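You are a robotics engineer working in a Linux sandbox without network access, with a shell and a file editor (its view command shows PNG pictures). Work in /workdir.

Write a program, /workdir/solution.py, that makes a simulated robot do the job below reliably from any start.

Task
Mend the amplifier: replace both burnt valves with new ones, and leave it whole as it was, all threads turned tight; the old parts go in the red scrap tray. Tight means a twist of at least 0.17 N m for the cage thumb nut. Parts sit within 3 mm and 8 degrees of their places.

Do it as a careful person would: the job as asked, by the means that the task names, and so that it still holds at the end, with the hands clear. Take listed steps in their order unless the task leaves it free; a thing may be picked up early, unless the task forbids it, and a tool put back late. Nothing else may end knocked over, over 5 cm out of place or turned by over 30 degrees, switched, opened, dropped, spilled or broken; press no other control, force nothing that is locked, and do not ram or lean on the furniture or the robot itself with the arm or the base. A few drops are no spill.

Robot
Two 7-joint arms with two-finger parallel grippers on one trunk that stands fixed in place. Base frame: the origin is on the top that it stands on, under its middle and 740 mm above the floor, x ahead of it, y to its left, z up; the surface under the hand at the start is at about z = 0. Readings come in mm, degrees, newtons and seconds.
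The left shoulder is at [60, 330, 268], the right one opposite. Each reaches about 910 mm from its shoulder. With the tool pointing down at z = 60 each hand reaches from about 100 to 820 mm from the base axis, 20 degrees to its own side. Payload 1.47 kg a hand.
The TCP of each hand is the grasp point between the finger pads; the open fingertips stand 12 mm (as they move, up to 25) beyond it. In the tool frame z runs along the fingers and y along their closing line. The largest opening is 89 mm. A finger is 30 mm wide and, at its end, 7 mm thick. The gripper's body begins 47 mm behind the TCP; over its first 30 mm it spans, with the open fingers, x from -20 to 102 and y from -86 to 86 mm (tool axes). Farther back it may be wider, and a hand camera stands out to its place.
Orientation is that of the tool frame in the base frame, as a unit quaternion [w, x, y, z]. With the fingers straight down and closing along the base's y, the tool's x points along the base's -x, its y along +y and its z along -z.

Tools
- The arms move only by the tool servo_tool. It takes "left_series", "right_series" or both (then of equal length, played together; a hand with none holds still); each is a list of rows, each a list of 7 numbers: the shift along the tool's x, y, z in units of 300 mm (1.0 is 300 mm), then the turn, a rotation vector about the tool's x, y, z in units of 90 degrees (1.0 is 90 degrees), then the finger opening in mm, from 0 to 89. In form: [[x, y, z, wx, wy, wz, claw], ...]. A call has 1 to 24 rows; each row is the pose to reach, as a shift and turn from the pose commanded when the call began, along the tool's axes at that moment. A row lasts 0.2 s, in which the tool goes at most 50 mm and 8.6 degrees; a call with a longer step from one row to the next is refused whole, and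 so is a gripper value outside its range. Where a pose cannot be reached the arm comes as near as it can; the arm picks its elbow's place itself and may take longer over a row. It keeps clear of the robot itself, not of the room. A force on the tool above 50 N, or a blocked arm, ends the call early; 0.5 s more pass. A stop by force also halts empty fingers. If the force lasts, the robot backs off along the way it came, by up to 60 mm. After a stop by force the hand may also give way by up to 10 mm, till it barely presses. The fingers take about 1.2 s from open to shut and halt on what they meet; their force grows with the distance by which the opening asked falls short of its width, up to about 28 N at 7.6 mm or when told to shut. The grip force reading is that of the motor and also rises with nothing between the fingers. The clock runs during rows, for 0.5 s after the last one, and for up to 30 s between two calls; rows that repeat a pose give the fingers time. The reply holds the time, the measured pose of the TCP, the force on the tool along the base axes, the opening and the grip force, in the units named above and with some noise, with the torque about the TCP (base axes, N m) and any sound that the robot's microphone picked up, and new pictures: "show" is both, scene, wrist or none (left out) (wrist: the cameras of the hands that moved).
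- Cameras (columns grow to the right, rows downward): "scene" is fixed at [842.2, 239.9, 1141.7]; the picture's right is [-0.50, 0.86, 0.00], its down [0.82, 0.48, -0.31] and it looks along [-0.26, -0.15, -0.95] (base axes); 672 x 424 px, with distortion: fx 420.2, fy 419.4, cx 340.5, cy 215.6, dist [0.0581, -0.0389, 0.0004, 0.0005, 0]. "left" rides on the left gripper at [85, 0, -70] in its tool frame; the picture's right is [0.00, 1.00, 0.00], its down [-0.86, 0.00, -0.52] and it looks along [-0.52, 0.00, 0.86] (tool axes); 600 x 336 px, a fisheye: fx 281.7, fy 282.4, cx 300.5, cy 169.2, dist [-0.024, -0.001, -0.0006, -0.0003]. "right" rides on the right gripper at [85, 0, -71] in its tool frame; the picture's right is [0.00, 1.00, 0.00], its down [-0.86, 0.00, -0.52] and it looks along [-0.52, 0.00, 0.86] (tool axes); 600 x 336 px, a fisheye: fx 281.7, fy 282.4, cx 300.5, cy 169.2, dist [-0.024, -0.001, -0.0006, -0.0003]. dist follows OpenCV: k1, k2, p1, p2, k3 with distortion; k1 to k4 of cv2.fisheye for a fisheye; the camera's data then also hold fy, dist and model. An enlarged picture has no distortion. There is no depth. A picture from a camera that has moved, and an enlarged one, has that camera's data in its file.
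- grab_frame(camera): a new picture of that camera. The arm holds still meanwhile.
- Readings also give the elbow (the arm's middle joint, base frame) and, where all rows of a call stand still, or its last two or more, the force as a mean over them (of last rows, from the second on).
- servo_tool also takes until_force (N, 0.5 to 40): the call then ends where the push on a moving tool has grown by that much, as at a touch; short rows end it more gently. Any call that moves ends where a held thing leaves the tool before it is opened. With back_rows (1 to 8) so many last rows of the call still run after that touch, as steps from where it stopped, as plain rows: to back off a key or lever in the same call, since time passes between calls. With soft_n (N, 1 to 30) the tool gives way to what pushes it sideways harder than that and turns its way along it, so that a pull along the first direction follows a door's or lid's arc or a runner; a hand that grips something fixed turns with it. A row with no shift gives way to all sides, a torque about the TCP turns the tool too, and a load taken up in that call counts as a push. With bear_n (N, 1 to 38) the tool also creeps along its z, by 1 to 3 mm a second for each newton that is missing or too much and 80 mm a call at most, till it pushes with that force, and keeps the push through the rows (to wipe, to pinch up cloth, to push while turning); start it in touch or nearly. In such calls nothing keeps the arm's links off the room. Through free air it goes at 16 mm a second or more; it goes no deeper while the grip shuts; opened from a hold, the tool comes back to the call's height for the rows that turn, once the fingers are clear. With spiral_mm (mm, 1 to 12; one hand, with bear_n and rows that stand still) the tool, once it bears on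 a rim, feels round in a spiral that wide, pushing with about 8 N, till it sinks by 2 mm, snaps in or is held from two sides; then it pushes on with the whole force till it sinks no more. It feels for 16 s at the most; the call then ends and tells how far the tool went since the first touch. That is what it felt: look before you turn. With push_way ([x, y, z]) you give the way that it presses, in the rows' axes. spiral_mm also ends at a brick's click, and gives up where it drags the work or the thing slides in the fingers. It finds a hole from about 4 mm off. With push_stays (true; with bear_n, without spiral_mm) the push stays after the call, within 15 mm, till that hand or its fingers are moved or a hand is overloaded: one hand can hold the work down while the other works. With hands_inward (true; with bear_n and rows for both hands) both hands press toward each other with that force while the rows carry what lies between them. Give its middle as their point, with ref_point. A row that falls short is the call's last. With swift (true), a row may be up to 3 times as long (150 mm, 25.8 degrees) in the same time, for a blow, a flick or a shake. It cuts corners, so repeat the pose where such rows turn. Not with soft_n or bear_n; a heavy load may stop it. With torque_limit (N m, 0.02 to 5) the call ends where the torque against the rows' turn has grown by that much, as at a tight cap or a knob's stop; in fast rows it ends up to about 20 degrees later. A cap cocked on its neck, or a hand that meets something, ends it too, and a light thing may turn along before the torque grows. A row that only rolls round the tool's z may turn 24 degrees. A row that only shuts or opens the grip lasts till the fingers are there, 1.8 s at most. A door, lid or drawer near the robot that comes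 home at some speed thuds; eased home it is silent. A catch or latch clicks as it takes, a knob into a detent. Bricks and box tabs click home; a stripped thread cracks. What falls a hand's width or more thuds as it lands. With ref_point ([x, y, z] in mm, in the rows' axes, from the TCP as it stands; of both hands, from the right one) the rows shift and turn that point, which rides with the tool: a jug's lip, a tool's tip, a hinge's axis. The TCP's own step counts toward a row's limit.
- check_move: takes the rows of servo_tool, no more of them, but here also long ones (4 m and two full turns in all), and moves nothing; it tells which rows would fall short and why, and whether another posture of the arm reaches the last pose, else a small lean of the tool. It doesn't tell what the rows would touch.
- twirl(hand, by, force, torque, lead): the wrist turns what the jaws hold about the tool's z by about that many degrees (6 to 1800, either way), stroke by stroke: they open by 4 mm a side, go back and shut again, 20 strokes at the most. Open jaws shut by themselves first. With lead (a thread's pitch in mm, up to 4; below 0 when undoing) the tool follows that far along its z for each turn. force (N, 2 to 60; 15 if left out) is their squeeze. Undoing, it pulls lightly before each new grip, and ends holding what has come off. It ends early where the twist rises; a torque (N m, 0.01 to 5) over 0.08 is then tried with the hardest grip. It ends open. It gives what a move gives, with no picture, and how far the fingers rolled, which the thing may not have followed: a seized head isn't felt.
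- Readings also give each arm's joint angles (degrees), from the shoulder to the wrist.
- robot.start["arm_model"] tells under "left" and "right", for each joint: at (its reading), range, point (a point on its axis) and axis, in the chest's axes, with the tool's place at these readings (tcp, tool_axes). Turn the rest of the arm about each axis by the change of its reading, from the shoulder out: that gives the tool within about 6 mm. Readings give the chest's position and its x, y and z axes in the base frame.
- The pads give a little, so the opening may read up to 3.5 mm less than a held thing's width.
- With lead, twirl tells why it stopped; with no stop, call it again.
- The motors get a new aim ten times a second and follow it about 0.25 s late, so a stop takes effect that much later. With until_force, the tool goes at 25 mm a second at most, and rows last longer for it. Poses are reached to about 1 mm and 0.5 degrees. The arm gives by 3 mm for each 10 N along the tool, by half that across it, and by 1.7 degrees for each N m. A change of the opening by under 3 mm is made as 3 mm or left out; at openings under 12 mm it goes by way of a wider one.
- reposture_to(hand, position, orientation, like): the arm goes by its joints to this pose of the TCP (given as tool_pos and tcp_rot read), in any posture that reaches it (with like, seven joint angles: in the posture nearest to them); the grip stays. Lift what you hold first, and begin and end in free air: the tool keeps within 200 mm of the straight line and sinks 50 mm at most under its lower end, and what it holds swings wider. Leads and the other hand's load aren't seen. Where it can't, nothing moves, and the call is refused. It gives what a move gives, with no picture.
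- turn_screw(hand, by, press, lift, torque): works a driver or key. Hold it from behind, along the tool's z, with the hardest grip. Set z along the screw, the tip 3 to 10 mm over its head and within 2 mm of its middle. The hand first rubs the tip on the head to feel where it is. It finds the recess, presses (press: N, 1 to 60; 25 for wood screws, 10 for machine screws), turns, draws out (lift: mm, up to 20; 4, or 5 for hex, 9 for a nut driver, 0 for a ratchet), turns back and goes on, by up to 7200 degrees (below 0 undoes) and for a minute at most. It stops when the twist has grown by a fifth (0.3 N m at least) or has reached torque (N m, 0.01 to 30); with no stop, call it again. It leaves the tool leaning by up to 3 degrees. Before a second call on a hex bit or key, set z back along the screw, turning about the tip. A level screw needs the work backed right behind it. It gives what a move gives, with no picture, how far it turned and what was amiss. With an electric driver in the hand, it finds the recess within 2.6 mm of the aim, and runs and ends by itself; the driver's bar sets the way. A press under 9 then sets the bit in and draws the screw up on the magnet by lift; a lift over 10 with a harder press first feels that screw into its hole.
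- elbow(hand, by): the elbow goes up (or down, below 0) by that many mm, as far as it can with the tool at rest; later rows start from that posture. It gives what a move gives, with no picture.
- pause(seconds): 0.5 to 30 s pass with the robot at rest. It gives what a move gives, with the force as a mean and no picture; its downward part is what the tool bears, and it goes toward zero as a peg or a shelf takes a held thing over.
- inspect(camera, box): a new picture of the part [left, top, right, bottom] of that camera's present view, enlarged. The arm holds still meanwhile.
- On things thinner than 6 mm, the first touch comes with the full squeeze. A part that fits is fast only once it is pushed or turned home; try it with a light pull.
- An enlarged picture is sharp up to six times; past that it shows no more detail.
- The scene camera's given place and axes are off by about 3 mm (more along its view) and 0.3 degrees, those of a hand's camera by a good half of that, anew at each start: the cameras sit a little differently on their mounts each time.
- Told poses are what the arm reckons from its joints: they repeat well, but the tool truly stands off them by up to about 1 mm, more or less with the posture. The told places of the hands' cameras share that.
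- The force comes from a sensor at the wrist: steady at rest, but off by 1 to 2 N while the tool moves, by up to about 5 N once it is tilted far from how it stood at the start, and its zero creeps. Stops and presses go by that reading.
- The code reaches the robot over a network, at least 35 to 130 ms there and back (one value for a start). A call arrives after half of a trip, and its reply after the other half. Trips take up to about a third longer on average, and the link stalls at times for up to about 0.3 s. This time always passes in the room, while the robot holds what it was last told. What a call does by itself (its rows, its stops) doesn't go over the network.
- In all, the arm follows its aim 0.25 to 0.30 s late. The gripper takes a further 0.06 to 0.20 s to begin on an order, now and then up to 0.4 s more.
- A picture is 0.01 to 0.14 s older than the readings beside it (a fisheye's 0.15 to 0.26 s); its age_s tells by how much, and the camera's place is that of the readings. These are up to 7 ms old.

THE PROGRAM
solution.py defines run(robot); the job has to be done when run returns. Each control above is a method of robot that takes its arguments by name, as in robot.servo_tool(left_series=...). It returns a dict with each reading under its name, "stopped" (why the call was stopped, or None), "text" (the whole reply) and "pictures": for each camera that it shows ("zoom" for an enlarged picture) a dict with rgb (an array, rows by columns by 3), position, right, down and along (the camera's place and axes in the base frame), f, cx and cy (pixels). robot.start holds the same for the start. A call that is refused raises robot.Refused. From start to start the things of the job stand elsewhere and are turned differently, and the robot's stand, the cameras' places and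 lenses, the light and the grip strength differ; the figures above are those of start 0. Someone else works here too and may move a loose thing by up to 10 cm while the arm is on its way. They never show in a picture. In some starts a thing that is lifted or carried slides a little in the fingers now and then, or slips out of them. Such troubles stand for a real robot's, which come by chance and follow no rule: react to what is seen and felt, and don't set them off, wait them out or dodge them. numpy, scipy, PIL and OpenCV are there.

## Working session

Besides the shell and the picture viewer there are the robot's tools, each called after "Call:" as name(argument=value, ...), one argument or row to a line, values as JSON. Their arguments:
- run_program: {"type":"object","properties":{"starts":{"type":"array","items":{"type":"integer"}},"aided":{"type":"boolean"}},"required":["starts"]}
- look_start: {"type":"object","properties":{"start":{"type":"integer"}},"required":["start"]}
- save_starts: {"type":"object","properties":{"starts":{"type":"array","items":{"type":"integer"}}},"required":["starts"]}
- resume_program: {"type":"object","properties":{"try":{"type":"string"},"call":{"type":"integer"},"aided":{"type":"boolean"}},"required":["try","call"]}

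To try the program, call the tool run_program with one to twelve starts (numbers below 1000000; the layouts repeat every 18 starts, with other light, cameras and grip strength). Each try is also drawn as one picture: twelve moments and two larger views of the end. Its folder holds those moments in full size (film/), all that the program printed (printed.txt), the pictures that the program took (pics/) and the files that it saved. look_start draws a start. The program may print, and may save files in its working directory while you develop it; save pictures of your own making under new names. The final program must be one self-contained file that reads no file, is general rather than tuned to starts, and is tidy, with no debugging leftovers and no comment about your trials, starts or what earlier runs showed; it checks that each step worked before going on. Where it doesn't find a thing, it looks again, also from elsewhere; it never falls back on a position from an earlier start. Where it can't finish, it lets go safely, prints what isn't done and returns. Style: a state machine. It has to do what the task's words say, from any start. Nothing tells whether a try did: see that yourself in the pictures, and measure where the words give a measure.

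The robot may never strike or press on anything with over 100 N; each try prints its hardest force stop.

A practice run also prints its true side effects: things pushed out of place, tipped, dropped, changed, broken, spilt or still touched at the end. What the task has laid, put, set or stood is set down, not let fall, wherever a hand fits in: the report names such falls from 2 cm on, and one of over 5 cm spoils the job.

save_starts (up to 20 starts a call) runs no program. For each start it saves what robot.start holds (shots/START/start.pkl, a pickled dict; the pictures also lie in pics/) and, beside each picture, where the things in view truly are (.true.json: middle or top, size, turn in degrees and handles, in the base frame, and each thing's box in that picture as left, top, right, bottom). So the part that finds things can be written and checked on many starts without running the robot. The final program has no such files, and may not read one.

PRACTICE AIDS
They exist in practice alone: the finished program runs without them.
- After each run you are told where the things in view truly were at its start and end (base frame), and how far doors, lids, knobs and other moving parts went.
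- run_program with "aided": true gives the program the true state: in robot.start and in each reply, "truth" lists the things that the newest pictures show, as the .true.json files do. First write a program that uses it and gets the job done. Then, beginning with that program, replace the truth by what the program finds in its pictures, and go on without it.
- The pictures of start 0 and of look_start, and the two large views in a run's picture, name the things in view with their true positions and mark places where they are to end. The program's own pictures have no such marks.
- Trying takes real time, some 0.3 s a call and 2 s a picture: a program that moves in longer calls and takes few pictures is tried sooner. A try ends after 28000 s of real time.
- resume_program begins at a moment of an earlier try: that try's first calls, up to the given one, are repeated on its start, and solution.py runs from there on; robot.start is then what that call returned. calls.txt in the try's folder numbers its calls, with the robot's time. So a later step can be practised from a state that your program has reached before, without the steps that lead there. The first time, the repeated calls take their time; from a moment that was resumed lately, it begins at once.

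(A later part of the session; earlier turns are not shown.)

```bash
cd /workdir; cat src/f_things.py src/g_room.py
```

```text
# ---------------------------------------------------------------- the things of the job
# The amplifier's frame lies on the table under the middle of the cage, x along it, the arrows toward -y.

DECK, SOCKET_TOP, STUD_TOP, TRANSFORMER_TOP = 50.0, 54.0, 153.0, 110.0
CAGE_HEIGHT, NUT_HEIGHT, BLOCK_HEIGHT, TRAY_FLOOR = 92.5, 12.0, 23.0, 3.0
POST_X, SOCKET_X, HOLE_X = 68.0, 26.0, 37.0
CAGE_TOP = DECK + CAGE_HEIGHT


def cage_pattern(floor):
    top = floor + CAGE_HEIGHT
    return [(spots(both(0, 16, 32, 48), (-17, 0, 17), top) + spots(both(79), both(21), top), "red", 3),
            (spots(both(100, 115), (-15, 0, 15), top) + spots(both(0, 35, 70), both(42), top), "red", -2)]


def on_leaflet(*places):
    return [(across, -96 + 136 * z / 265, z) for across, z in places]


AMPLIFIER_PATTERN = [(spots(both(116, 139, 162), (15, 33), TRANSFORMER_TOP), "dark", 2),
                     (spots(both(0, 20, 40, 60, 70), (-62, -52), DECK), "pale", -1),
                     (spots(both(26), [-36], DECK), "yellow", 0.3),
                     (spots(both(100, 115), (-65, -50, -35), DECK), "pale", 0.5),
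                     (spots(both(139), (-28, 76), TRANSFORMER_TOP) + spots(both(186), (15, 33), TRANSFORMER_TOP)
                      + spots(both(0, 40), (45, 65), DECK), "dark", -1)]
TRAY_PATTERN = [(spots(both(0, 30, 64), both(0, 45, 89), 15), "red", 1),
                (spots(both(88), both(0, 40, 80), 15) + spots(both(0, 28, 56), both(113), 15), "red", -1)]
BLOCK_PATTERN = [(spots(both(0, 18, 50, 69), both(29), BLOCK_HEIGHT) + spots(both(0, 66), [0], BLOCK_HEIGHT), "wood", 1),
                 (spots(both(0, 30, 60), both(45), BLOCK_HEIGHT) + spots(both(85), both(0, 22), BLOCK_HEIGHT),
                  "wood", -1)]
LEAFLET_PATTERN = [(on_leaflet((-42, 80), (43, 72), (85, 72), (181, 72), (-20, 50), (15, 50), (131, 44),
                               (-182, 190), (-90, 180)), "dark", 1),
                   (on_leaflet((-12, 80), (10, 80), (122, 62), (144, 62), (134, 198)), "red", 1),
                   (on_leaflet(*((x, z) for x in (-138, -40, 0, 40, 100, 165) for z in (16, 110)), (63, 72), (-65, 72)),
                    "pale", 1)]


def nut_pattern(floor):
    top = floor + NUT_HEIGHT
    return [(ring(8, 8, top), "yellow", 1), (ring(24, 12, top), "yellow", -1)]


def amplifier_boxes(pose):
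    boxes = [box(pose, both(180), (-75, 75), (0, DECK)), box(pose, both(70), (-89, -75), (12, 38))]
    for side in (-1, 1):
        boxes += [box(pose, (side * 109, side * 169), (9, 39), (DECK, TRANSFORMER_TOP)),
                  box(pose, (side * 113, side * 165), (-14, 62), (DECK, 104)),
                  box(pose, (side * 132, side * 158), (-61, -35), (DECK, 100)),
                  box(pose, (side * POST_X - 5, side * POST_X + 5), both(5), (DECK, STUD_TOP))]
    return boxes


def cage_box(pose):
    """The cage's frame lies in the middle of its lower rim."""
    return box(pose, both(84), both(26), (0, CAGE_HEIGHT))


def tray_boxes(pose):
    return [box(pose, both(75), both(100), (0, TRAY_FLOOR))] + [
        wall for side in (-1, 1) for wall in (box(pose, (side * 71, side * 75), both(100), (0, 30)),
                                              box(pose, both(75), (side * 96, side * 100), (0, 30)))]


def block_boxes(pose):
    return [box(pose, both(75), both(35), (0, BLOCK_HEIGHT))]


def leaflet_boxes(pose):
    board = pose * Pose((0, -96, 0), turn(EX, -27.2))
    return [box(board, both(215), (-8, 60), (0, 305)), box(pose, both(215), (-100, 100), (0, 10))]


def amplifier_outline(caged):
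    rows = [oblong_edge(-180, 180, -75, 75, DECK, 0, 12), oblong_edge(-75, 75, -68, -47, DECK, 1),
            oblong_edge(109, 169, 9, 39, TRANSFORMER_TOP), oblong_edge(-169, -109, 9, 39, TRANSFORMER_TOP)]
    if caged:
        rows.append(oblong_edge(-84, 84, -26, 26, CAGE_TOP))
    else:
        rows += [round_edge(vec(x, 0, SOCKET_TOP), 15, 0, 20) for x in both(SOCKET_X)]
    return lambda eye: np.vstack(rows)


def socket_outline(eye):
    holes = [round_edge(8.73 * level(22.5 + 45 * k), 1.4, 1, 8) for k in range(8)]
    keyed = round_edge(np.zeros(3), 4.3, 1, 32)
    return np.vstack(holes + [keyed[keyed[:, 0] < 3.8], round_edge(np.zeros(3), 14.3, 0, 24)])


def nut_outline(eye):
    """The nut's frame lies in the middle of its lower face."""
    top = np.vstack([round_edge(EZ * NUT_HEIGHT, 11.7, 0, 64), round_edge(EZ * NUT_HEIGHT, 3.3, 0, 24)])
    sides = lathe_edges([(0, 11.8), (NUT_HEIGHT, 11.8)], eye)
    return np.vstack([top, sides[sides[:, 2] < NUT_HEIGHT - 0.1]])


def stud_outline(eye):
    """The stud's frame is that of a nut that sits on it."""
    top = STUD_TOP - CAGE_TOP
    sides = lathe_edges([(0, 3), (top - 1.5, 3), (top, 2)], eye, 0, 0.6)
    return np.vstack([round_edge(EZ * top, 2, 0, 24), sides[(sides[:, 2] > 1) & (sides[:, 2] < top - 0.1)]])


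def cage_outline(eye):
    holes = [round_edge(vec(x, 0, CAGE_HEIGHT), 3.7, 0, 24) for x in both(POST_X)]
    return np.vstack(holes + [oblong_edge(-84, 84, -26, 26, CAGE_HEIGHT, 0, 3)])


def block_outline(eye):
    return np.vstack([oblong_edge(-75, 75, -35, 35, BLOCK_HEIGHT, -1, 4)]
                     + [round_edge(vec(x, 0, BLOCK_HEIGHT), 10.5, 1, 16) for x in both(HOLE_X)])


def tray_outline(eye):
    return oblong_edge(-75, 75, -100, 100, 30, 0, 10)


# A valve's frame lies in its middle, z toward its top, x toward its stripe.
VALVE_TIP, VALVE_BASE, VALVE_TOP = -44.0, -20.0, 44.0
LYING_HEIGHT, STANDING_HEIGHT, SEATED_HEIGHT = 15.3, 54.0, 84.0
# Heights on a valve, how far to either side, the tint and its weight.
VALVE_TINTS = [((-26, -20, -14), 10, "black", 3), ((-38,), 1, "dark", 1), ((2, 10, 18), 6, "dark", 1),
               ((10, 18, 36), 8, "black", -1), ((-56, -62), 4, "dark", -1)]


def valve_outline(eye):
    toward = unit(eye * (1, 1, 0))
    base = lathe_edges([(-30.2, 15.8), (-10.5, 15.8)], eye, 1)
    glass = lathe_edges([(-7, 14.3), (29, 14.3), (39, 12.2), (40.7, 12.1), (44.6, 6)], eye, 0, 2.0)
    rings = np.vstack([round_edge(EZ * z, r, 0, 40) for z, r in ((-10, 15.2), (27, 12.5), (40.7, 12.0))])
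    rows = [base[(base[:, 2] < -10.6) | (base[:, 6:9] @ toward > -4)], glass[glass[:, 2] > -6.9],
            rings[rings[:, 6:9] @ toward > 0.3]]
    if eye[2] > VALVE_TOP + 0.3 * math.hypot(eye[0], eye[1]):
        rows.append(round_edge(EZ * 44.6, 6, 0, 24))
    if eye[2] < 0.5 * math.hypot(eye[0], eye[1]):
        spigot = lathe_edges([(-43.7, 3.4), (-40, 3.9)], eye, 1, 1.0)
        rows.append(spigot[spigot[:, 2] < -40.5])
    return np.vstack(rows)


def resting_valve(slope, floor):
    """A valve on a floor, its base over the origin, its axis along x and raised by the slope, its own x upward."""
    R = axes_from(turn(EY, -slope) @ EX, EZ)
    rise = math.sin(math.radians(slope))
    height = max(16 * math.cos(math.radians(slope)) + 10 * max(rise, 0), 24 * rise + 4)
    return Pose(EZ * (floor + height) - R[:, 2] * VALVE_BASE, R)


def base_pattern(floor):
    """The black base of a valve that rests on that floor."""
    return [(ring(4, 4, floor + 18) + ring(10, 8, floor + 18), "black", 2), (ring(30, 12, floor + 18), "black", -1)]


def valve_colours(views, pose, heights, half_width, screens=()):
    """The colours that show across a valve at these heights."""
    colours = []
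    for view in views:
        side = unit(np.cross(pose.R[:, 2], view.pose.p - pose.p))
        points = pose(np.outer(heights, EZ))[:, None] + np.outer(np.linspace(-half_width, half_width, 5), side)
        uv, seen = view.sees(points, screens)
        colours.append(sample(view.colours(1.2, pose.p), uv[seen]))
    return np.vstack(colours)


def valve_likeness(views, pose, screens):
    """How well the tints on a fitted valve suit it, from -1 to 1."""
    total = 0.0
    for heights, half_width, tint, weight in VALVE_TINTS:
        matches = 2 * tint_of(valve_colours(views, pose, heights, half_width, screens), tint) - 1
        total += weight * matches.sum() / max(len(matches), 1)
    return total / sum(abs(weight) for *_, weight in VALVE_TINTS)


def looks_burnt(views, pose):
    """Whether a valve's glass is brown."""
    r, g, b = valve_colours(views, pose, (0, 6, 12, 18, 24), 10).T + 0.03
    return bool(np.count_nonzero((r - b) / g > 0.3) > 0.55 * len(g))


def fit_loose_valve(views, near, screens):
    """The pose of a valve that lies or leans, clear of the screens, with its base about over that point; or None."""
    poses = [flat_pose(near[0], near[1], yaw) * resting_valve(slope, near[2])
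             for slope, step in ((-2, 8), (20, 10), (38, 12), (54, 15)) for yaw in range(0, 360, step)]
    shifts = np.array(spots(np.arange(-15, 16, 2.5), np.arange(-15, 16, 2.5), 0))
    spine = np.outer((-28, -12, 0, 15, 30), EZ)
    merits = scan_outline(views, valve_outline, poses, shifts, 1.5, screens)
    merits -= distance_to(screens, np.array([pose(spine) for pose in poses])[:, None] + shifts[:, None]).min(-1) < 0
    guesses, results = [], []
    for k in np.argsort(-merits.max(1)):
        if len(guesses) < 6 and all(angle_between(poses[k].R[:, 2], other.R[:, 2]) > 22 for other in guesses):
            guesses.append(poses[k].moved(shifts[merits[k].argmax()]))
    for guess in guesses:
        fit = fit_outline(views, valve_outline, guess, [3, 3, 3, 7, 7, 0], screens)
        if fit.support > 0.52 and fit.seen > 0.35 and distance_to(screens, fit.pose(spine)).min() > 5:
            results.append((fit.support + 0.4 * valve_likeness(views, fit.pose, screens), fit.pose))
    merit, pose = max(results, key=lambda result: result[0], default=(0, None))
    return pose if merit > 0.55 else None


def stripe_turned(views, pose, screens=()):
    """The valve's pose with its x toward the stripe, and how clearly the stripe shows."""
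    angles = np.arange(0, 360, 2)
    radial = np.array([level(angle) for angle in angles])
    heights = np.r_[np.arange(-28, -11, 2), np.arange(-6, 25, 3)]
    points = pose(radial[:, None] * np.where(heights < -10, 16.2, 15.0)[:, None] + np.outer(heights, EZ))
    found, looked = np.zeros(len(angles)), np.full(len(angles), 4.0)
    for view in views:
        uv, seen = view.sees(points, screens)
        facing = ramp(radial @ unit(pose.inverse()(view.pose.p) * (1, 1, 0)), 0.25, 0.5)[:, None] * seen
        found += (tint_of(sample(view.colours(0.3, pose.p), uv), "yellow") * facing).sum(1)
        looked += facing.sum(1)
    share = found / looked
    inner, outer = (ndimage.uniform_filter1d(share, width, mode="wrap") for width in (7, 21))
    peak = int(np.argmax(inner - outer))
    near = np.arange(peak - 7, peak + 8)
    weights = np.maximum(share[near % len(angles)] - 0.3 * inner[peak], 1e-6)
    return pose * flat_pose(0, 0, 2 * np.average(near, weights=weights)), 1.5 * (inner - outer)[peak]


# ---------------------------------------------------------------- the table's state, and room to move in

FLOOR_STEP = 6.0
EXTENTS = {"nut": (both(12.5), both(12.5), (0, NUT_HEIGHT)),
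           "cage": (both(84), both(26), (0, CAGE_HEIGHT)),
           "valve": (both(14), both(14), (VALVE_TIP, VALVE_TOP))}
# For each kind of part: its outline, and the height and radius of a ball that holds what shows of it.
LOOKS = {"nut": (nut_outline, NUT_HEIGHT, 26), "cage": (cage_outline, CAGE_HEIGHT, 95), "valve": (valve_outline, 0, 48)}
PATTERNS = {"nut": (nut_pattern, [0]), "cage": (cage_pattern, np.arange(0, 180, 4)), "valve": (base_pattern, [0])}
ON_SEAT = ("fitted", "started", "mended")


class Part:
    """A nut, the cage or a valve.

    Its state is fitted (on its seat, to come off), held, loose, stray (a nut on top of something), standing (a valve
    on end), missing, lost, scrapped, started (a nut on its thread) or mended (on its seat for good). rise is how far
    it stands above its seat, pose where it was last known to be, hold its pose in the frame of the tool that has it."""

    def __init__(self, kind, name, state, seat=None):
        self.kind, self.name, self.state, self.seat = kind, name, state, seat
        self.pose = self.hold = self.width = None
        self.rise, self.misses, self.rolls = 0.0, 0, 0

    def box(self, pose):
        return box(pose, *EXTENTS[self.kind])

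    def points(self, pose):
        _, low, high = self.box(pose)
        return pose(low + (high - low) * BOX_LATTICE)


class Room:
    """Where everything stands."""

    def __init__(self):
        self.amplifier = self.tray = self.block = self.leaflet = None
        self.floor = self.floor_cells = None
        self.posts = [flat_pose(x, 0, 0, CAGE_TOP) for x in both(POST_X)]
        self.nuts = [Part("nut", "thumb nut", "fitted", seat) for seat in self.posts]
        self.cage = Part("cage", "cage", "fitted", flat_pose(0, 0, 0, DECK))
        self.sockets = [flat_pose(x, 0, -90, SEATED_HEIGHT) for x in both(SOCKET_X)]
        self.burnt = [Part("valve", "burnt valve", "fitted", seat) for seat in self.sockets]
        self.new = [Part("valve", "new valve", "missing") for _ in self.sockets]
        self.parts = self.nuts + [self.cage] + self.burnt + self.new

    def where(self, part):
        """The pose of a part that is in no hand, or None."""
        if part.state in ON_SEAT:
            return self.amplifier and (self.amplifier * part.seat).moved(EZ * part.rise)
        return None if part.state in ("held", "missing", "lost") else part.pose

    def free_seats(self, part):
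        """The empty seats that would take the part."""
        seats = {"nut": self.posts, "cage": [self.cage.seat], "valve": self.sockets}[part.kind]
        return [seat for seat in seats if not any(other.seat is seat and other.state in ON_SEAT for other in self.parts)]

    def in_tray(self, point):
        return bool(np.all(np.abs(self.tray.inverse()(point)[:2]) < (66, 91)))

    def part_boxes(self, without=None):
        return [part.box(self.where(part)) for part in self.parts if part is not without and self.where(part)]

    def boxes(self, without=None):
        things = ((self.amplifier, amplifier_boxes), (self.tray, tray_boxes), (self.block, block_boxes),
                  (self.leaflet, leaflet_boxes))
        return [item for pose, shape in things if pose for item in shape(pose)] + self.part_boxes(without)

    def boxes_above(self, height, without=None):
        return [item for item in self.boxes(without) if max(item[0](np.array(item[1:]))[:, 2]) > height]

    def clearance(self, poses, points, without=None):
        """For each tool pose, how near its points come to a thing or the table."""
        world = np.array([pose(points) for pose in poses])
        low, high = world.min((0, 1)), world.max((0, 1))
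        middle = ((low + high) / 2)[None]
        near = [item for item in self.boxes(without) if distance_to([item], middle)[0] < norm(high - low) / 2 + 40]
        return np.minimum(distance_to(near, world), world[..., 2]).min(1)

    def furnish(self, views):
        """Finds the amplifier, the tray, the valve block and the leaflet. Tells whether all were found."""
        plan, caged = Plan(views, (520, 0), (320, 600), 6.0), self.cage.state in ON_SEAT
        self.leaflet = Plan(views, (300, 0), (220, 450), 6.0).locate(LEAFLET_PATTERN, np.arange(40, 140, 3))[0][1]
        things = (("amplifier", AMPLIFIER_PATTERN + (cage_pattern(DECK) if caged else []), 360, amplifier_outline(caged)),
                  ("tray", TRAY_PATTERN, 180, tray_outline), ("block", BLOCK_PATTERN, 180, block_outline))
        for name, pattern, yaws, outline in things:
            for merit, guess in plan.locate(pattern, np.arange(0, yaws, 4), 2, 100):
                fits = [(fit_outline([view], outline, guess, [9, 9, 0, 0, 0, 5], fine=1.0), view) for view in views[-4:]]
                fits = [(fit.support * fit.seen + (0.3 if view.tool else 0), fit.pose) for fit, view in fits
                        if fit.support * fit.seen > 0.4]
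                if fits and merit > 0.2:
                    setattr(self, name, max(fits, key=lambda fit: fit[0])[1])
                    break
            else:
                return False
        return True

    def map_floor(self, views):
        """Notes where bare table shows between the things that stand on it."""
        plan = Plan(views, (500, 0), (400, 650), FLOOR_STEP, self.boxes())
        match, seen = plan.tints(0.0, "table")
        bare = ndimage.binary_closing((match * seen).sum(0) > 0.4 * seen.sum(0), iterations=1)
        cells = plan.cells(0.0)
        corners = [pose(low + (high - low) * BOX_LATTICE) for pose, low, high in self.boxes()]
        corners = np.vstack(corners + [[(60, 330, 0), (60, -330, 0)]])[:, :2]
        between = spatial.Delaunay(corners).find_simplex(cells[..., :2]) >= 0
        self.floor, self.floor_cells = bare & ndimage.binary_dilation(between, iterations=5), cells

    def vacate(self, part, pose):
        """Notes that a part has left that place."""
        self.floor |= distance_to([part.box(pose)], self.floor_cells + EZ * 10) < 25

    def floor_room(self, reserved=()):
        """A function that tells how far bare table reaches round each of some points."""
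        bare, corner = self.floor.copy(), self.floor_cells[0, 0]
        for lift in (3, 25):
            bare &= distance_to(self.boxes() + list(reserved), self.floor_cells + EZ * lift) > FLOOR_STEP / 2
        room = ndimage.distance_transform_edt(np.pad(bare, 1))[1:-1, 1:-1] * FLOOR_STEP
        return lambda points: ndimage.map_coordinates(room, np.moveaxis(points - corner, -1, 0)[:2] / FLOOR_STEP, order=1)

    def floor_under(self, point):
        """The height of the level surface on which a thing with its middle there rests."""
        floors = [floor for floor in (TRAY_FLOOR, BLOCK_HEIGHT, DECK, TRANSFORMER_TOP, CAGE_TOP)
                  if floor < point[2] - 5 and self.bears(vec(point[0], point[1], floor))]
        return max(floors, default=0.0)

    def bears(self, point):
        """Whether that point lies on an open, level surface."""
        things = self.boxes(self.cage) if self.cage.state not in ON_SEAT else self.boxes()
        below, above = distance_to(things, np.array([point - EZ, point + 1.2 * EZ]))
        return above > 0 and (point[2] == 0 or below < 0)

    def likely_places(self, kind, views, centre, half):
        """Where the views may show a loose part of that kind, the likeliest first: poses on the floors under them."""
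        pattern, yaws = PATTERNS[kind]
        places = []
        for floor in (0.0,) if kind == "cage" else (0.0, TRAY_FLOOR, BLOCK_HEIGHT, DECK, TRANSFORMER_TOP, CAGE_TOP):
            plan = Plan(views, centre, half, 3.0 if kind == "nut" else 4.0, self.boxes_above(max(floor + 5, 35)))
            for merit, pose in plan.locate(pattern(floor), yaws, 20, 30):
                place = pose.moved(EZ * floor)
                if merit > 0.1 and self.bears(place.p) and distance_to(self.boxes(), place(EZ * 16)[None])[0] > 7:
                    far, high = max(0, norm(pose.p - plan.centre) - 120), floor > BLOCK_HEIGHT
                    places.append((merit - far / 600 - 0.25 * high, place))
        return [pose for _, pose in sorted(places, key=lambda place: -place[0])]


def valve_grips(valve):
    """Ways to take a valve that lies or leans: (cost, use, tool pose, the valve's width there).

    The use is passing for a firm grip that leaves the top free for the other hand, else firm or pinch."""
    upright = Pose(valve.p, axes_from(valve.R[:, 2], EZ))
    slope = 90 - angle_between(valve.R[:, 2], EZ)
    pitches = (0,) if slope < 10 else (slope, slope - 15, slope + 15, slope - 30)
    grips = []
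    for along, tilt, depth, pitch, side in itertools.product((-22, -18, -14, -6, 4, 12, 20), range(-32, 33, 8),
                                                             (12, 9, 6, 3, 0), pitches, (1, -1)):
        width = 32 if along < 0 else 29
        axes = turn(EZ, tilt) @ turn(EY, -pitch) @ axes_from(-EX, -side * EZ)
        tool = upright * Pose(EZ * along, axes).advanced(depth - fingertip(width))
        use = "pinch" if depth < 6 else "passing" if side > 0 and pitch == 0 and along <= -14 else "firm"
        cost = abs(tilt) / 12 + (12 - depth) / 3 + abs(along + 18) / 8 + abs(pitch - slope) / 15
        grips.append((cost, use, tool, width))
    return grips
```

```bash
cd /workdir; cat src/dev.py src/e12.py src/e13.py mk.sh tt.sh ts.sh ed.py; cat mock.py; ls runs
```

```text
# ---- development only
import time, pickle, os, json, sys, glob, io, traceback
_call = Link.call
def note(*a):
    with open('trace.txt', 'a') as f: print(*a, file=f)
def _traced(self, control, **k):
    t = time.time()
    r = _call(self, control, **k)
    self.n = getattr(self, 'n', 0) + 1
    hs = [h for h in HANDS if h + '_series' in k or k.get('hand') == h]
    s = f"#{self.n} t={self.latest['time_s']:.1f} ({time.time()-t:.0f}r) {control[:5]}"
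    for h in hs:
        L = self.latest
        s += f" {h[0]}[{len(k.get(h+'_series',[]))}] {L[h+'_tool_pos']} F{L[h+'_wrist_force']} T{L[h+'_wrist_torque']} op {L[h+'_opening']}/{L[h+'_grip_force']} j7 {L[h+'_joint angles'][6]}".replace(', ', ',')
    s += ''.join(f' {a}={b}' for a, b in k.items() if a in ('until_force', 'bear_n', 'spiral_mm', 'torque_limit'))
    ex = [l[:260] for l in r['text'].split('\n') if l and not l.startswith(('left_', 'right_', 'chest', 'time_s', 'left joints', 'right joints', 'truth'))]
    if control in ('inspect', 'grab_frame'):
        key = 'zoom' if control == 'inspect' else k['camera']
        s += ' ' + k['camera']; ex = []
        pickle.dump({'pic': r['pictures'][key], 'camera': k['camera'], 'error': {h: a.camera.error for h, a in JOB[0].scene.arms.items()},
                     'state': {a: b for a, b in self.latest.items() if a not in ('pictures', 'arm_model')}}, open(f'p{self.n:03d}.pkl', 'wb'))
    note(s, *[e.replace('the force on the tool changed by as much as was asked; the commanded pose now lies on the row\'s line, as far along as the tool got', 'FORCE') for e in ex])
    return r
Link.call = _traced
JOB = []
def P(p): return f"{p.p.round(1).tolist()} yaw {p.yaw:.1f} z{p.R[:,2].round(3).tolist()}".replace(', ', ',')
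_fit = fit_outline
def fit_outline(views, outline, pose, slack, *a, **k):
    f = _fit(views, outline, pose, slack, *a, **k)
    who = sys._getframe(1).f_code.co_name
    if who not in ('fit_loose_valve', '<genexpr>'):
        note(f"     fit {who} {outline.__name__} sup {f.support:.2f} seen {f.seen:.2f} moved {(f.pose.p-pose.p).round(1).tolist()} {pose.gap(f.pose)[1]:.1f}deg -> {P(f.pose)}")
    return f
def _logged(name, show):
    inner = globals()[name]
    def outer(*a, **k):
        r = inner(*a, **k); note('     ', name, show(r)); return r
    globals()[name] = outer
_logged('mount_error', lambda r: None if r is None else r.round(2))
_logged('stripe_turned', lambda r: f"{P(r[0])} clarity {r[1]:.2f}")
_logged('fit_loose_valve', lambda r: '0.00 None' if r is None else f"1.00 {P(r)}")
_logged('looks_burnt', str)
_likely = Room.likely_places
def _likely2(self, *a):
    r = _likely(self, *a); note('      likely', a[0], [p.p.round().astype(int).tolist() for p in r[:8]]); return r
Room.likely_places = _likely2
class _Pick(pickle.Pickler):
    def persistent_id(self, o): return 'robot' if o is JOB[0].link.robot else None
    def reducer_override(self, o):
        if isinstance(o, type) and o.__name__ in ('Job', 'Link', 'Room', 'Hand', 'Part', 'Pose', 'Camera', 'View', 'Kinematics'):
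            return eval, (f"__import__('builtins').LIB['{o.__name__}']",)
        return NotImplemented
def load_job(path, robot):
    import builtins; builtins.LIB = globals()
    class U(pickle.Unpickler):
        def persistent_load(self, i): return robot
    return U(open(path, 'rb')).load()
_step = Job.step
def _stepped(self, state):
    JOB[:] = [self]
    if state not in ('choose', 'use_load'):
        n = getattr(self.link, 'n', 0)
        for v in [self.scene.lens, self.left.camera.lens, self.right.camera.lens]: v.blurred = {}
        _Pick(open(f'ck_{n:03d}_{state}.pkl', 'wb')).dump((self, state))
        note(f'== {state} (call {n}) real {time.time()-T0:.0f}s', [p.state for p in self.room.parts])
        tr = [(t['name'][:9], t.get('centre'), t['yaw'], t.get('tilt')) for t in self.link.latest.get('truth', []) if t['name'] in ('new valve', 'cage thumb nut', 'valve cage', 'burnt valve', 'valve block')]
        if tr: note('     truth', str(tr).replace('.0', '').replace(', ', ','))
    if state in STOP_AT and getattr(self.link, 'n', 0) > N0[0]: print('stopping at', state); return None
    k = sum(self.setbacks.values())
    nxt = _step(self, state)
    if sum(self.setbacks.values()) > k:
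        note('!! SETBACK', state)
        if sum(self.setbacks.values()) - N0[1] >= MAX_SETBACKS: return None
    return nxt
Job.step = _stepped
T0 = time.time(); STOP_AT = (); RESUME = None; MAX_SETBACKS = 1; N0 = [0, 0]
_run = run
def run(robot):
    if not RESUME:
        pickle.dump(dict(robot.start), open('start.pkl', 'wb'))
        job, state = Job(robot), 'survey'
        while state:
            state = job.step(state); state = globals().get('HOOK', lambda j, s: s)(job, state)
        return
    job, state = load_job(glob.glob('/workdir/runs/' + RESUME + '*')[0], robot)
    job.link.latest.update(robot.start); N0[:] = job.link.n, sum(job.setbacks.values()); JOB[:] = [job]
    state = globals().get('FIX', lambda j, s: s)(job, state)
    while state:
        state = job.step(state); state = globals().get('HOOK', lambda j, s: s)(job, state)

RESUME = '018_start85/ck_144_fetch'
MAX_SETBACKS = 4

RESUME = '018_start85/ck_144_fetch'
MAX_SETBACKS = 3
def HOOK(job, state):
    if state != 'plug': return state
    hand, room, valve = job.hand, job.room, job.part
    seat = room.amplifier * job.socket
    hand.fly((seat * valve.hold.inverse()).moved(EZ * 125))
    first = True
    for dx, dy, dyaw in ((0,0,0),(0,-2,0),(2,0,0),(-2,0,0),(0,2,0),(0,0,8),(0,0,-8),(0,0,16),(0,3.5,0)):
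        hand.move((seat * valve.hold.inverse()).moved(EZ * 70), step=20, rest=2)
        hand.see_load()
        if first:
            rim = seat.moved(EZ * (SOCKET_TOP - SEATED_HEIGHT))
            fit = fit_outline([hand.camera.close_up(rim.p, 24)], socket_outline, rim, [3, 3, 0, 0, 0, 2], fine=0.3)
            seat = seat.moved(fit.pose.p - rim.p); first = False
        tool = (seat * flat_pose(0, 0, dyaw)).moved(vec(dx, dy, 0)) * valve.hold.inverse()
        hand.line_up(tool.moved(EZ * 19))
        top = hand.aim
        print('trial', dx, dy, dyaw, 'hold', valve.hold.p.round(1), valve.hold.R[:, 2].round(3))
        for h in np.arange(14, -12, -2.0):
            hand.go(top.moved(EZ * (h - 19)))
            v = hand.pose * valve.hold
            snap = 'snap' in hand.link.latest['text']
            print(f'  {h:.0f}: off {(v.p - seat.p).round(1)} F {hand.force} Tz {hand.torque[2]} op {hand.opening}', 'SNAP' * snap)
            if snap or hand.force[2] > 33: break
        hand.go(top.moved(EZ * 8), step=3)
        print('  out', 'pop' in hand.link.latest['text'])
    return None
#!/bin/bash
# mk.sh name... : solution.py = library + named parts
cd /workdir/src; cat [a-z]_*.py $(for n in "$@"; do echo $n.py; done) > ../solution.py; python3 -m py_compile ../solution.py
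#!/bin/bash
# tt.sh run from to : calls of a trace
awk -v a=$2 -v b=$3 '/^#/{n=substr($1,2)+0} n>=a&&n<=b' runs/$1*/trace.txt | grep -v "truth" | sed "s/ servo / /; s/'fitted'/F/g; s/'missing'/?/g; s/'loose'/L/g; s/'scrapped'/S/g; s/'mended'/M/g; s/stopped in row/STOP/; s/(left hand)//; s/(right hand)//" | cut -c1-${4:-330}
#!/bin/bash
# ts.sh run [pattern] : states and fits of a trace
cat runs/$1*/printed.txt; grep -v "^#\|truth" runs/$1*/trace.txt | grep "${2:-.}" | cut -c1-170 | sed "s/'fitted'/F/g; s/'missing'/?/g; s/'loose'/L/g; s/'scrapped'/S/g; s/'mended'/M/g"
def sub(p, old, new):
    p='/workdir/src/'+p if not p.startswith('/') else p
    s=open(p).read(); assert s.count(old)==1,(p,old,s.count(old)); open(p,'w').write(s.replace(old,new))
def between(p, a, b, new):
    p='/workdir/src/'+p if not p.startswith('/') else p
    s=open(p).read(); assert s.count(a)==1,(p,a,s.count(a)); i=s.index(a); j=s.index(b,i); open(p,'w').write(s[:i]+new+s[j:])
"""Kinematic dry run: no physics, fits succeed at their guess."""
import sys
import lab
from lab import *
G=vars(lab)
class Mock:
    def __init__(s,n):
        s.start,s.V,s.T=start(n); s.now=dict(s.start); s.t=0; s.width={'left':0,'right':0}; s.calls=0
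        arms=arms_of(s.start); s.chain={h:a.chain for h,a in arms.items()}; s.aim={h:a.pose for h,a in arms.items()}; s.worst=[]
    def servo_tool(s,**k):
        h='left' if 'left_series' in k else 'right'; base=s.aim[h]; j=np.array(s.now[h+'_joint angles']); last=np.zeros(7); s.calls+=1
        assert 1<=len(k[h+'_series'])<=24
        for r in k[h+'_series']:
            r=np.array(r); f=3 if k.get('swift') else 1
            d=norm(r[:3]-last[:3])*300; a=norm(rotvec(from_rotvec(last[3:6]*90).T@from_rotvec(r[3:6]*90)))
            pure=d<1e-3 and norm(r[3:5]-last[3:5])<1e-4
            assert d<=50*f and a<=(24 if pure and f==1 else 8.6*f),(d,a,k.keys()); last=r
            assert 0<=r[6]<=89
            p=base*Pose(r[:3]*300,from_rotvec(r[3:6]*90)); q=s.chain[h].solve(p,j,0.5)
            if q is None or abs(q[6])>178: s.worst.append((s.calls,h,p.p.round()))
            if q is not None: j=q
            s.t+=0.2
        s.aim[h]=p; x,y,z,w=Rotation.from_matrix(p.R).as_quat(); s.t+=.6
        if r[6]>s.width[h]: s.width[h]=0
        s.now.update({h+'_tool_pos':list(p.p),h+'_tcp_rot':[w,x,y,z],h+'_joint angles':list(j),h+'_opening':max(r[6],s.width[h]),'time_s':s.t})
        tight='torque_limit' in k and JOB.part.rise<0.9
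        s.now[h+'_wrist_torque']=[0,0,.3*tight]
        return dict(s.now,stopped='torque' if tight else None,text='snap')
    def elbow(s,hand,by):
        s.now[hand+'_joint angles']=list(s.chain[hand].solve(s.aim[hand],[10,-20,-10,110,0,90,0])); s.t+=2; return dict(s.now)
    def inspect(s,camera,box): return dict(s.now,pictures={'zoom':s.start['pictures'][camera]})
    def grab_frame(s,camera): return dict(s.now,pictures={camera:s.start['pictures'][camera]})
real_fit=fit_outline
G['fit_outline']=lambda views,outline,pose,*a,**k: Fit(pose,0.8,1.0)
G['mount_error']=lambda *a: vec(.01,0,0)
G['stripe_turned']=lambda v,p,s: (p*flat_pose(0,0,-90 if abs(p.R[2,2])>.9 else np.random.uniform(-180,180)),.3)
_take=Hand.close_on
def take(self,part,tool,width):
    self.link.robot.width[self.side]=0; self._w=width; g=self.grip
    def grip(c,rest=0): self.link.robot.width[self.side]=width; return g(c,rest)
    self.grip=grip; _take(self,part,tool,width); del self.grip
Hand.close_on=take
_grip=Arm.play
def play(self,steps,**k):
    if steps and steps[-1][1]<11.5: self.link.robot.width[self.side]=24.8
    return _grip(self,steps,**k)
Hand.play=play
def feel(self,goal,force,step=5):
    who=sys._getframe(1).f_code.co_name
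    up={'set_down':10,'roll_away':4,'lower_onto':4+(6 if self.load and self.load.kind=='nut' else 0)}.get(who,0)
    self.go(goal.moved(EZ*up),step=5); return up>0
Hand.feel=feel
_furn=Room.furnish; _map=Room.map_floor
def furnish(self,views):
    T=JOB.link.robot.T; V=list(JOB.link.robot.V.values()); _furn(self,V)
    c=tr(T,'valve cage')[0]; self.amplifier=flat_pose(*c['centre'][:2],c['yaw']); return True
Room.furnish=furnish; Room.map_floor=lambda self,v:_map(self,list(JOB.link.robot.V.values()))
def search_block(self):
    self.left.go_home(); self.right.look(self.room.block.p,300,400,100); self.right.calibrate(block_outline,self.room.block,23,130,240)
    for v,t in zip(self.room.new,tr(self.link.robot.T,'new valve')):
        c=np.array(t['centre'],float)
        if t['tilt']==0: v.state,v.pose='standing',flat_pose(*c[:2],t['yaw'],54)
        else:
            v.state='loose'; slope=90-t['tilt'] if t['tilt']<80 else -2
            ps=[Pose(c,(flat_pose(0,0,t['yaw']+a)*resting_valve(slope,0)).R) for a in (FLIP*90,0,180,45,135,125)]
            v.pose=next((p for p in ps if distance_to(self.room.boxes(v),p(np.outer([-28,0,28],EZ))).min()>11),ps[0])
    return 'choose'
Job.search_block=search_block
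def see_loose(self,part,near,swings):
    assert len(self.look_round(near(EZ*18),95,230,swings))==2; return part.pose
Hand.see_loose=see_loose
Job.check_tray=lambda self:(self.see_tray(),'choose')[1]
Mock.Refused=type('Refused',(Exception,),{})
FLIP=1
if __name__=='__main__':
  for n in [int(a) for a in sys.argv[1:]]:
    t0=time.time(); np.random.seed(n); FLIP=1 if n<18 else -1; robot=Mock(n); JOB=job=Job(robot); state='survey'; seq=[]
    while state:
        t1=time.time()
        if state not in('choose','use_load'): seq.append(state)
        if state=='fetch_part': seq[-1]+=str(job.part.pose.p[:2].round().astype(int).tolist())
        state=job.step(state)
        if time.time()-t1>8: seq[-1]+=f'<{time.time()-t1:.0f}s>'
        if job.setbacks: print([(v.state,v.pose.p.round(),v.pose.R[:,2].round(2)) for v in job.room.new if v.pose], job.room.block.p, job.room.block.yaw); break
    print(n,'OK' if not job.setbacks else 'FAIL',f'sim {robot.t:.0f}s calls {robot.calls} cpu {time.time()-t0:.0f}s',' '.join(s for s in seq if '<' in s or '[' in s or s in('set_aside','roll_away')),seq[-1],robot.worst[:2],flush=True)
002_start12
003_start6
005_start11
005_start6
006_start11
007_start11
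008_start17
009_start17
010_start17
011_start22
011_start30
012_start38
012_start42
012_start43
012_start46
012_start49
012_start50
012_start52
012_start53
013_start3
014_start17
015_start71
016_start67
016_start70
017_start0
017_start53
018_start85
019_start85
020_start85
021_start85
022_start60
022_start89
```

```bash
cd /workdir; grep -n "== plug\|== check_seat" runs/022_start60/trace.txt runs/022_start89/trace.txt | cut -c1-120; ./tt.sh 022_start60 157 175 300; cat runs/021_start85/printed.txt | head -40
```

```text
runs/022_start60/trace.txt:220:== plug (call 157) real 853s ['loose', 'loose', 'loose', 'scrapped', 'scrapped', 'held', 
runs/022_start60/trace.txt:237:== check_seat (call 171) real 919s ['loose', 'loose', 'loose', 'scrapped', 'scrapped', 'm
runs/022_start60/trace.txt:258:== plug (call 187) real 966s ['loose', 'loose', 'loose', 'scrapped', 'scrapped', 'mended'
runs/022_start60/trace.txt:274:== check_seat (call 200) real 1030s ['loose', 'loose', 'loose', 'scrapped', 'scrapped', '
runs/022_start60/trace.txt:320:== check_seat (call 234) real 1174s ['loose', 'loose', 'mended', 'scrapped', 'scrapped', 
runs/022_start60/trace.txt:374:== check_seat (call 280) real 1450s ['mended', 'loose', 'mended', 'scrapped', 'scrapped',
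runs/022_start60/trace.txt:427:== check_seat (call 325) real 1719s ['mended', 'mended', 'mended', 'scrapped', 'scrapped'
runs/022_start89/trace.txt:328:== plug (call 227) real 1652s ['loose', 'loose', 'loose', 'scrapped', 'scrapped', 'held',
runs/022_start89/trace.txt:343:== check_seat (call 239) real 1702s ['loose', 'loose', 'loose', 'scrapped', 'scrapped', '
runs/022_start89/trace.txt:422:== plug (call 297) real 1906s ['loose', 'loose', 'loose', 'scrapped', 'scrapped', 'mended
runs/022_start89/trace.txt:437:== check_seat (call 309) real 1954s ['loose', 'loose', 'loose', 'scrapped', 'scrapped', '
runs/022_start89/trace.txt:463:== check_seat (call 329) real 2025s ['loose', 'loose', 'mended', 'scrapped', 'scrapped', 
runs/022_start89/trace.txt:515:== check_seat (call 373) real 2293s ['mended', 'loose', 'mended', 'scrapped', 'scrapped',
runs/022_start89/trace.txt:567:== check_seat (call 417) real 2588s ['mended', 'mended', 'mended', 'scrapped', 'scrapped'
#157 t=317.6 (2r) r[2] [601.5,-219.9,169.9] F[0.2,0.3,-0.4] T[-0.03,0.03,0.0] op 28.7/27.8 j7 -40.9
== plug (call 157) real 853s [L, L, L, S, S, 'held', 'standing']
#158 t=320.1 (6r) r[9] [420.2,-379.8,360.0] F[0.2,0.2,-0.2] T[-0.02,0.03,0.0] op 28.7/28.0 j7 -3.0
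#159 t=323.7 (9r) r[14] [575.3,88.9,238.6] F[0.0,0.3,-0.1] T[-0.03,0.01,0.0] op 28.7/27.8 j7 -20.9
#160 t=323.7 (1r) inspe right
     fit see_load valve_outline sup 0.79 seen 0.87 moved [-0.2, -0.9, 0.1] 1.2deg -> [574.9,87.9,206.7] yaw 7.8 z[0.015,0.021,1.0]
#161 t=324.7 (2r) r[1] [575.0,88.9,238.2] F[0.0,0.2,-0.4] T[-0.04,0.0,-0.01] op 28.7/28.3 j7 -20.8
#162 t=326.3 (4r) r[5] [574.8,89.2,183.5] F[0.3,0.4,-0.5] T[-0.06,0.04,0.0] op 28.7/28.5 j7 -20.4
#163 t=326.3 (1r) inspe right
     fit plug socket_outline sup 0.98 seen 1.00 moved [0.2, 0.7, -0.0] 0.0deg -> [575.3,89.4,54.0] yaw 7.7 z[0.0,0.0,1.0]
#164 t=327.7 (4r) r[3] [575.5,89.3,132.6] F[0.2,0.2,0.0] T[-0.02,0.03,-0.01] op 28.7/27.8 j7 -20.0
#165 t=328.5 (3r) r[1] [574.7,89.8,135.0] F[0.3,0.5,-0.4] T[-0.08,0.04,-0.01] op 28.7/27.5 j7 -20.3
#166 t=329.4 (2r) r[1] [574.7,89.4,134.8] F[0.1,0.2,-0.5] T[-0.02,0.02,0.0] op 28.7/28.1 j7 -20.2
#167 t=331.9 (7r) r[10] [575.3,89.7,122.6] F[0.7,0.3,0.6] T[0.03,0.0,-0.02] op 28.7/28.0 j7 -20.1 until_force=7 STOP 10 : FORCE
#168 t=334.9 (10r) r[12] [577.9,94.3,119.5] F[-5.5,-3.1,27.6] T[-0.15,0.34,-0.05] op 28.7/27.9 j7 -19.8 bear_n=28
#169 t=338.0 (9r) r[12] [579.3,96.8,109.7] F[-5.0,-1.7,34.6] T[-0.02,0.4,-0.14] op 28.7/27.4 j7 -19.6 bear_n=38
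#170 t=339.6 (4r) r[1] [579.2,96.5,109.7] F[0.2,0.5,0.1] T[-0.07,0.04,-0.02] op 40.3/0.1 j7 -19.4
#171 t=341.1 (3r) r[4] [573.1,88.3,154.0] F[0.4,0.2,0.0] T[-0.03,0.07,0.0] op 40.3/0.1 j7 -20.4
== check_seat (call 171) real 919s [L, L, L, S, S, M, 'standing']
#172 t=341.1 (1r) inspe right
     fit sight valve_outline sup 0.47 seen 1.00 moved [-0.1, -0.9, -0.8] 0.0deg -> [575.0,87.9,83.2] yaw 7.8 z[0.0,0.0,1.0]
== fetch_standing (call 172) real 920s [L, L, L, S, S, M, 'standing']
#173 t=345.3 (6r) r[17] [596.0,-293.9,143.0] F[0.3,0.2,0.4] T[-0.03,0.05,-0.01] op 60.3/0.0 j7 -1.9
#174 t=347.5 (4r) r[8] [596.1,-294.1,143.3] F[0.4,0.6,0.2] T[-0.07,0.07,-0.01] op 60.3/0.0 j7 -115.8
#175 t=347.5 (1r) inspe right
trial 0 0 0 hold [-0.8  0.8 31. ] [ 0.018  0.    -1.   ]
  14: off [-0.1 -0.1 13.6] F [-0.1  0.  -0.1] Tz -0.01 op 28.3 
  12: off [ 0.1 -0.1 12.5] F [-0.2 -0.2  1.2] Tz 0.0 op 28.3 
  10: off [ 0.2 -0.  11.4] F [-0.4  0.   3.1] Tz 0.0 op 28.3 
  8: off [ 0.6 -0.3  9.5] F [-0.5  0.1  3.6] Tz -0.01 op 28.3 
  6: off [ 0.4 -0.4  9. ] F [0.  0.4 4.8] Tz -0.01 op 28.3 
  4: off [ 0.4 -0.5  7.3] F [-0.4  0.6  5.6] Tz -0.03 op 28.3 
  2: off [ 0.5 -0.3  7.1] F [-1.8  0.2  8.9] Tz -0.06 op 28.3 
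  0: off [ 0.6 -0.5  7.1] F [-3.1  1.7 12.5] Tz -0.05 op 28.3 
  -2: off [ 0.6 -0.3  5.8] F [-3.6  1.2 13.6] Tz -0.05 op 28.3 
  -4: off [ 0.7 -0.6  5.3] F [-4.4  1.6 15.8] Tz -0.06 op 28.3 
  -6: off [ 0.7 -0.7  4.5] F [-5.2  2.1 17.6] Tz -0.07 op 28.3 
  -8: off [ 0.8 -0.8  4.1] F [-6.7  2.9 20.3] Tz -0.08 op 28.3 
  -10: off [ 0.9 -0.4 -0. ] F [-5.4  2.8 16.9] Tz -0.08 op 28.3 SNAP
  out True
trial 0 -2 0 hold [-0.9  0.6 31.3] [ 0.03  0.   -1.  ]
  14: off [-0.3 -1.7 13.4] F [-0.2 -0.1  0.1] Tz 0.0 op 28.3 
  12: off [ 0.2 -2.6 13. ] F [-0.3 -0.7  2.4] Tz -0.01 op 28.3 
  10: off [ 0.4 -2.3 13. ] F [-1.3  0.2  6. ] Tz -0.01 op 28.3 
  8: off [ 0.7 -2.6 13. ] F [-1.4  0.7  8.6] Tz 0.0 op 28.3 
  6: off [ 1.1 -3.  12.7] F [-2.2  1.1 11.5] Tz 0.0 op 28.3 
  4: off [ 1.7 -3.2 12.9] F [-2.5  0.8 14.3] Tz -0.01 op 28.3 
  2: off [ 1.9 -3.3 12.9] F [-3.2  1.3 17.2] Tz -0.01 op 28.3 
  0: off [ 3.6 -4.2 12.8] F [-2.1  0.9 19.1] Tz 0.0 op 28.3 
  -2: off [ 3.5 -4.3 12.8] F [-2.2  1.1 21.7] Tz 0.0 op 28.3 
  -4: off [ 3.6 -4.2 12.8] F [-3.5  1.9 25.1] Tz 0.0 op 28.3 
  -6: off [ 4.4 -5.   2. ] F [ 1.   0.5 31.5] Tz -0.01 op 28.1 
  -8: off [ 4.6 -5.   1.9] F [-1.3  1.4 35.6] Tz -0.03 op 28.1 
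  out False
trial 2 0 0 hold [-10.7  -0.   33.3] [-0.062 -0.    -0.998]
  14: off [ 1.4 -0.1 14. ] F [-0.4 -0.1 -0.3] Tz 0.01 op 28.1 
  12: off [ 1.4 -0.3 11.4] F [-0.4 -0.1 -0.2] Tz 0.0 op 28.1 
  10: off [ 1.8 -0.5  9.3] F [-0.3 -0.3 -0.1] Tz -0.01 op 28.1 
  8: off [ 1.7 -0.4  8.2] F [-0.3 -0.3  0.1] Tz 0.01 op 28.1 
  6: off [ 1.6 -0.2  5.8] F [-0.2 -0.3 -0.2] Tz 0.0 op 28.1 
  4: off [ 1.8 -0.2  3.5] F [-0.4 -0.2 -0.1] Tz 0.0 op 28.1 
  2: off [ 1.8 -0.2  1.7] F [-0.1 -0.4 -0.3] Tz 0.0 op 28.1 
  0: off [ 1.9 -0.3  0.5] F [-0.2 -0.3  0.7] Tz 0.0 op 28.1 
  -2: off [ 2.2 -0.4  0.5] F [-0.9  0.   3.6] Tz 0.0 op 28.1 
  -4: off [ 2.5 -0.5  0.5] F [-1.1  0.6  6.2] Tz -0.01 op 28.1 
```

```bash
cd /workdir; grep -h "leant" runs/*/trace.txt | cut -c1-420 | head -20; grep -c leant runs/*/trace.txt
```

```text
#145 t=318.5 (4r) servo r[10] [822.5,-367.0,163.6] F[0.1,0.1,-0.2] T[0.0,0.02,-0.03] op 88.8/0.1 j7 64.1 the right upper arm leant on something, up to 13 N
#147 t=324.6 (9r) servo r[12] [539.1,-202.4,169.2] F[0.4,-0.2,-0.3] T[0.04,0.06,-0.01] op 88.8/0.1 j7 -72.7 the right upper arm leant on something, up to 7 N
#41 t=68.6 (10r) servo r[8] [691.8,-253.7,90.6] F[-0.2,-0.2,0.3] T[0.04,-0.04,-0.01] op 54.4/0.1 j7 91.2 the right upper arm leant on something, up to 16 N
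#77 t=123.4 (5r) servo l[7] [455.3,367.3,104.0] F[0.5,0.1,1.6] T[-0.15,0.18,0.02] op 28.8/28.4 j7 164.8 the left wrist leant on something, up to 4 N
#159 t=326.6 (10r) servo r[8] [688.7,-254.5,90.1] F[0.2,1.0,1.1] T[-0.14,0.0,0.03] op 54.9/0.0 j7 95.7 the right upper arm leant on something, up to 4 N
#162 t=328.6 (3r) servo r[1] [689.6,-254.2,91.4] F[0.1,0.9,1.0] T[-0.13,-0.02,0.03] op 46.0/0.0 j7 95.3 the right upper arm leant on something, up to 5 N
#125 t=270.9 (15r) servo l[20] [662.1,403.6,78.9] F[0.7,-0.2,0.1] T[0.08,0.08,-0.11] op 28.7/27.3 j7 -135.9 the left upper arm leant on something, up to 19 N
#126 t=271.9 (2r) servo l[2] [662.1,402.9,65.6] F[0.8,-0.2,0.2] T[0.11,0.1,-0.11] op 28.7/28.1 j7 -136.8 the left upper arm leant on something, up to 18 N
#127 t=273.7 (4r) servo l[6] [662.3,403.6,48.7] F[1.0,-0.3,0.3] T[0.11,0.1,-0.14] op 28.7/27.8 j7 -137.5 until_force=2.5 the left upper arm leant on something, up to 24 N stopped in row 6 (left hand): FORCE
#128 t=275.0 (4r) servo l[1] [662.4,404.1,48.3] F[0.9,-0.3,0.7] T[0.11,0.09,-0.12] op 42.3/0.2 j7 -137.5 the left upper arm leant on something, up to 20 N
#129 t=276.2 (3r) servo l[3] [658.1,441.6,71.1] F[0.7,-0.4,0.5] T[0.1,0.08,-0.11] op 42.3/0.0 j7 -135.8 the left upper arm leant on something, up to 24 N
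#130 t=279.4 (5r) servo l[13] [592.5,371.1,237.5] F[0.2,-0.2,0.3] T[0.02,0.03,-0.02] op 88.4/0.0 j7 -11.1 the left upper arm leant on something, up to 23 N
#128 t=280.1 (13r) servo l[20] [710.5,489.8,75.9] F[-0.4,0.0,2.1] T[0.34,0.08,0.02] op 28.8/28.2 j7 -123.6 the left upper arm leant on something, up to 21 N
#129 t=281.2 (2r) servo l[2] [711.2,490.3,63.1] F[-0.7,0.1,2.1] T[0.32,0.06,0.05] op 28.8/28.0 j7 -124.1 the left upper arm leant on something, up to 28 N
#130 t=283.1 (4r) servo l[6] [711.8,491.3,47.7] F[-0.6,0.2,1.7] T[0.27,0.05,0.02] op 28.8/28.3 j7 -125.1 until_force=2.5 the left upper arm leant on something, up to 45 N hardest press of base, trunk or arm so far: 44 N stopped in row 6 (left hand): FORCE
#131 t=284.4 (3r) servo l[1] [711.2,490.1,47.5] F[-0.4,0.5,2.4] T[0.28,0.07,-0.01] op 42.4/0.1 j7 -125.0 the left upper arm leant on something, up to 34 N hardest press of base, trunk or arm so far: 44 N
#132 t=285.7 (3r) servo l[3] [695.0,526.2,65.5] F[-0.6,0.2,2.4] T[0.29,0.06,0.03] op 42.4/0.1 j7 -123.8 the left upper arm leant on something, up to 31 N hardest press of base, trunk or arm so far: 44 N
runs/011_start22/trace.txt:0
runs/011_start30/trace.txt:0
runs/012_start38/trace.txt:0
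runs/012_start42/trace.txt:0
runs/012_start43/trace.txt:0
runs/012_start46/trace.txt:0
runs/012_start49/trace.txt:0
runs/012_start50/trace.txt:0
runs/012_start52/trace.txt:0
runs/012_start53/trace.txt:0
runs/013_start3/trace.txt:2
runs/014_start17/trace.txt:0
runs/015_start71/trace.txt:0
runs/016_start67/trace.txt:2
runs/016_start70/trace.txt:0
runs/017_start0/trace.txt:0
runs/017_start53/trace.txt:0
runs/018_start85/trace.txt:0
runs/019_start85/trace.txt:2
runs/020_start85/trace.txt:0
runs/021_start85/trace.txt:0
runs/022_start60/trace.txt:6
runs/022_start89/trace.txt:5
```

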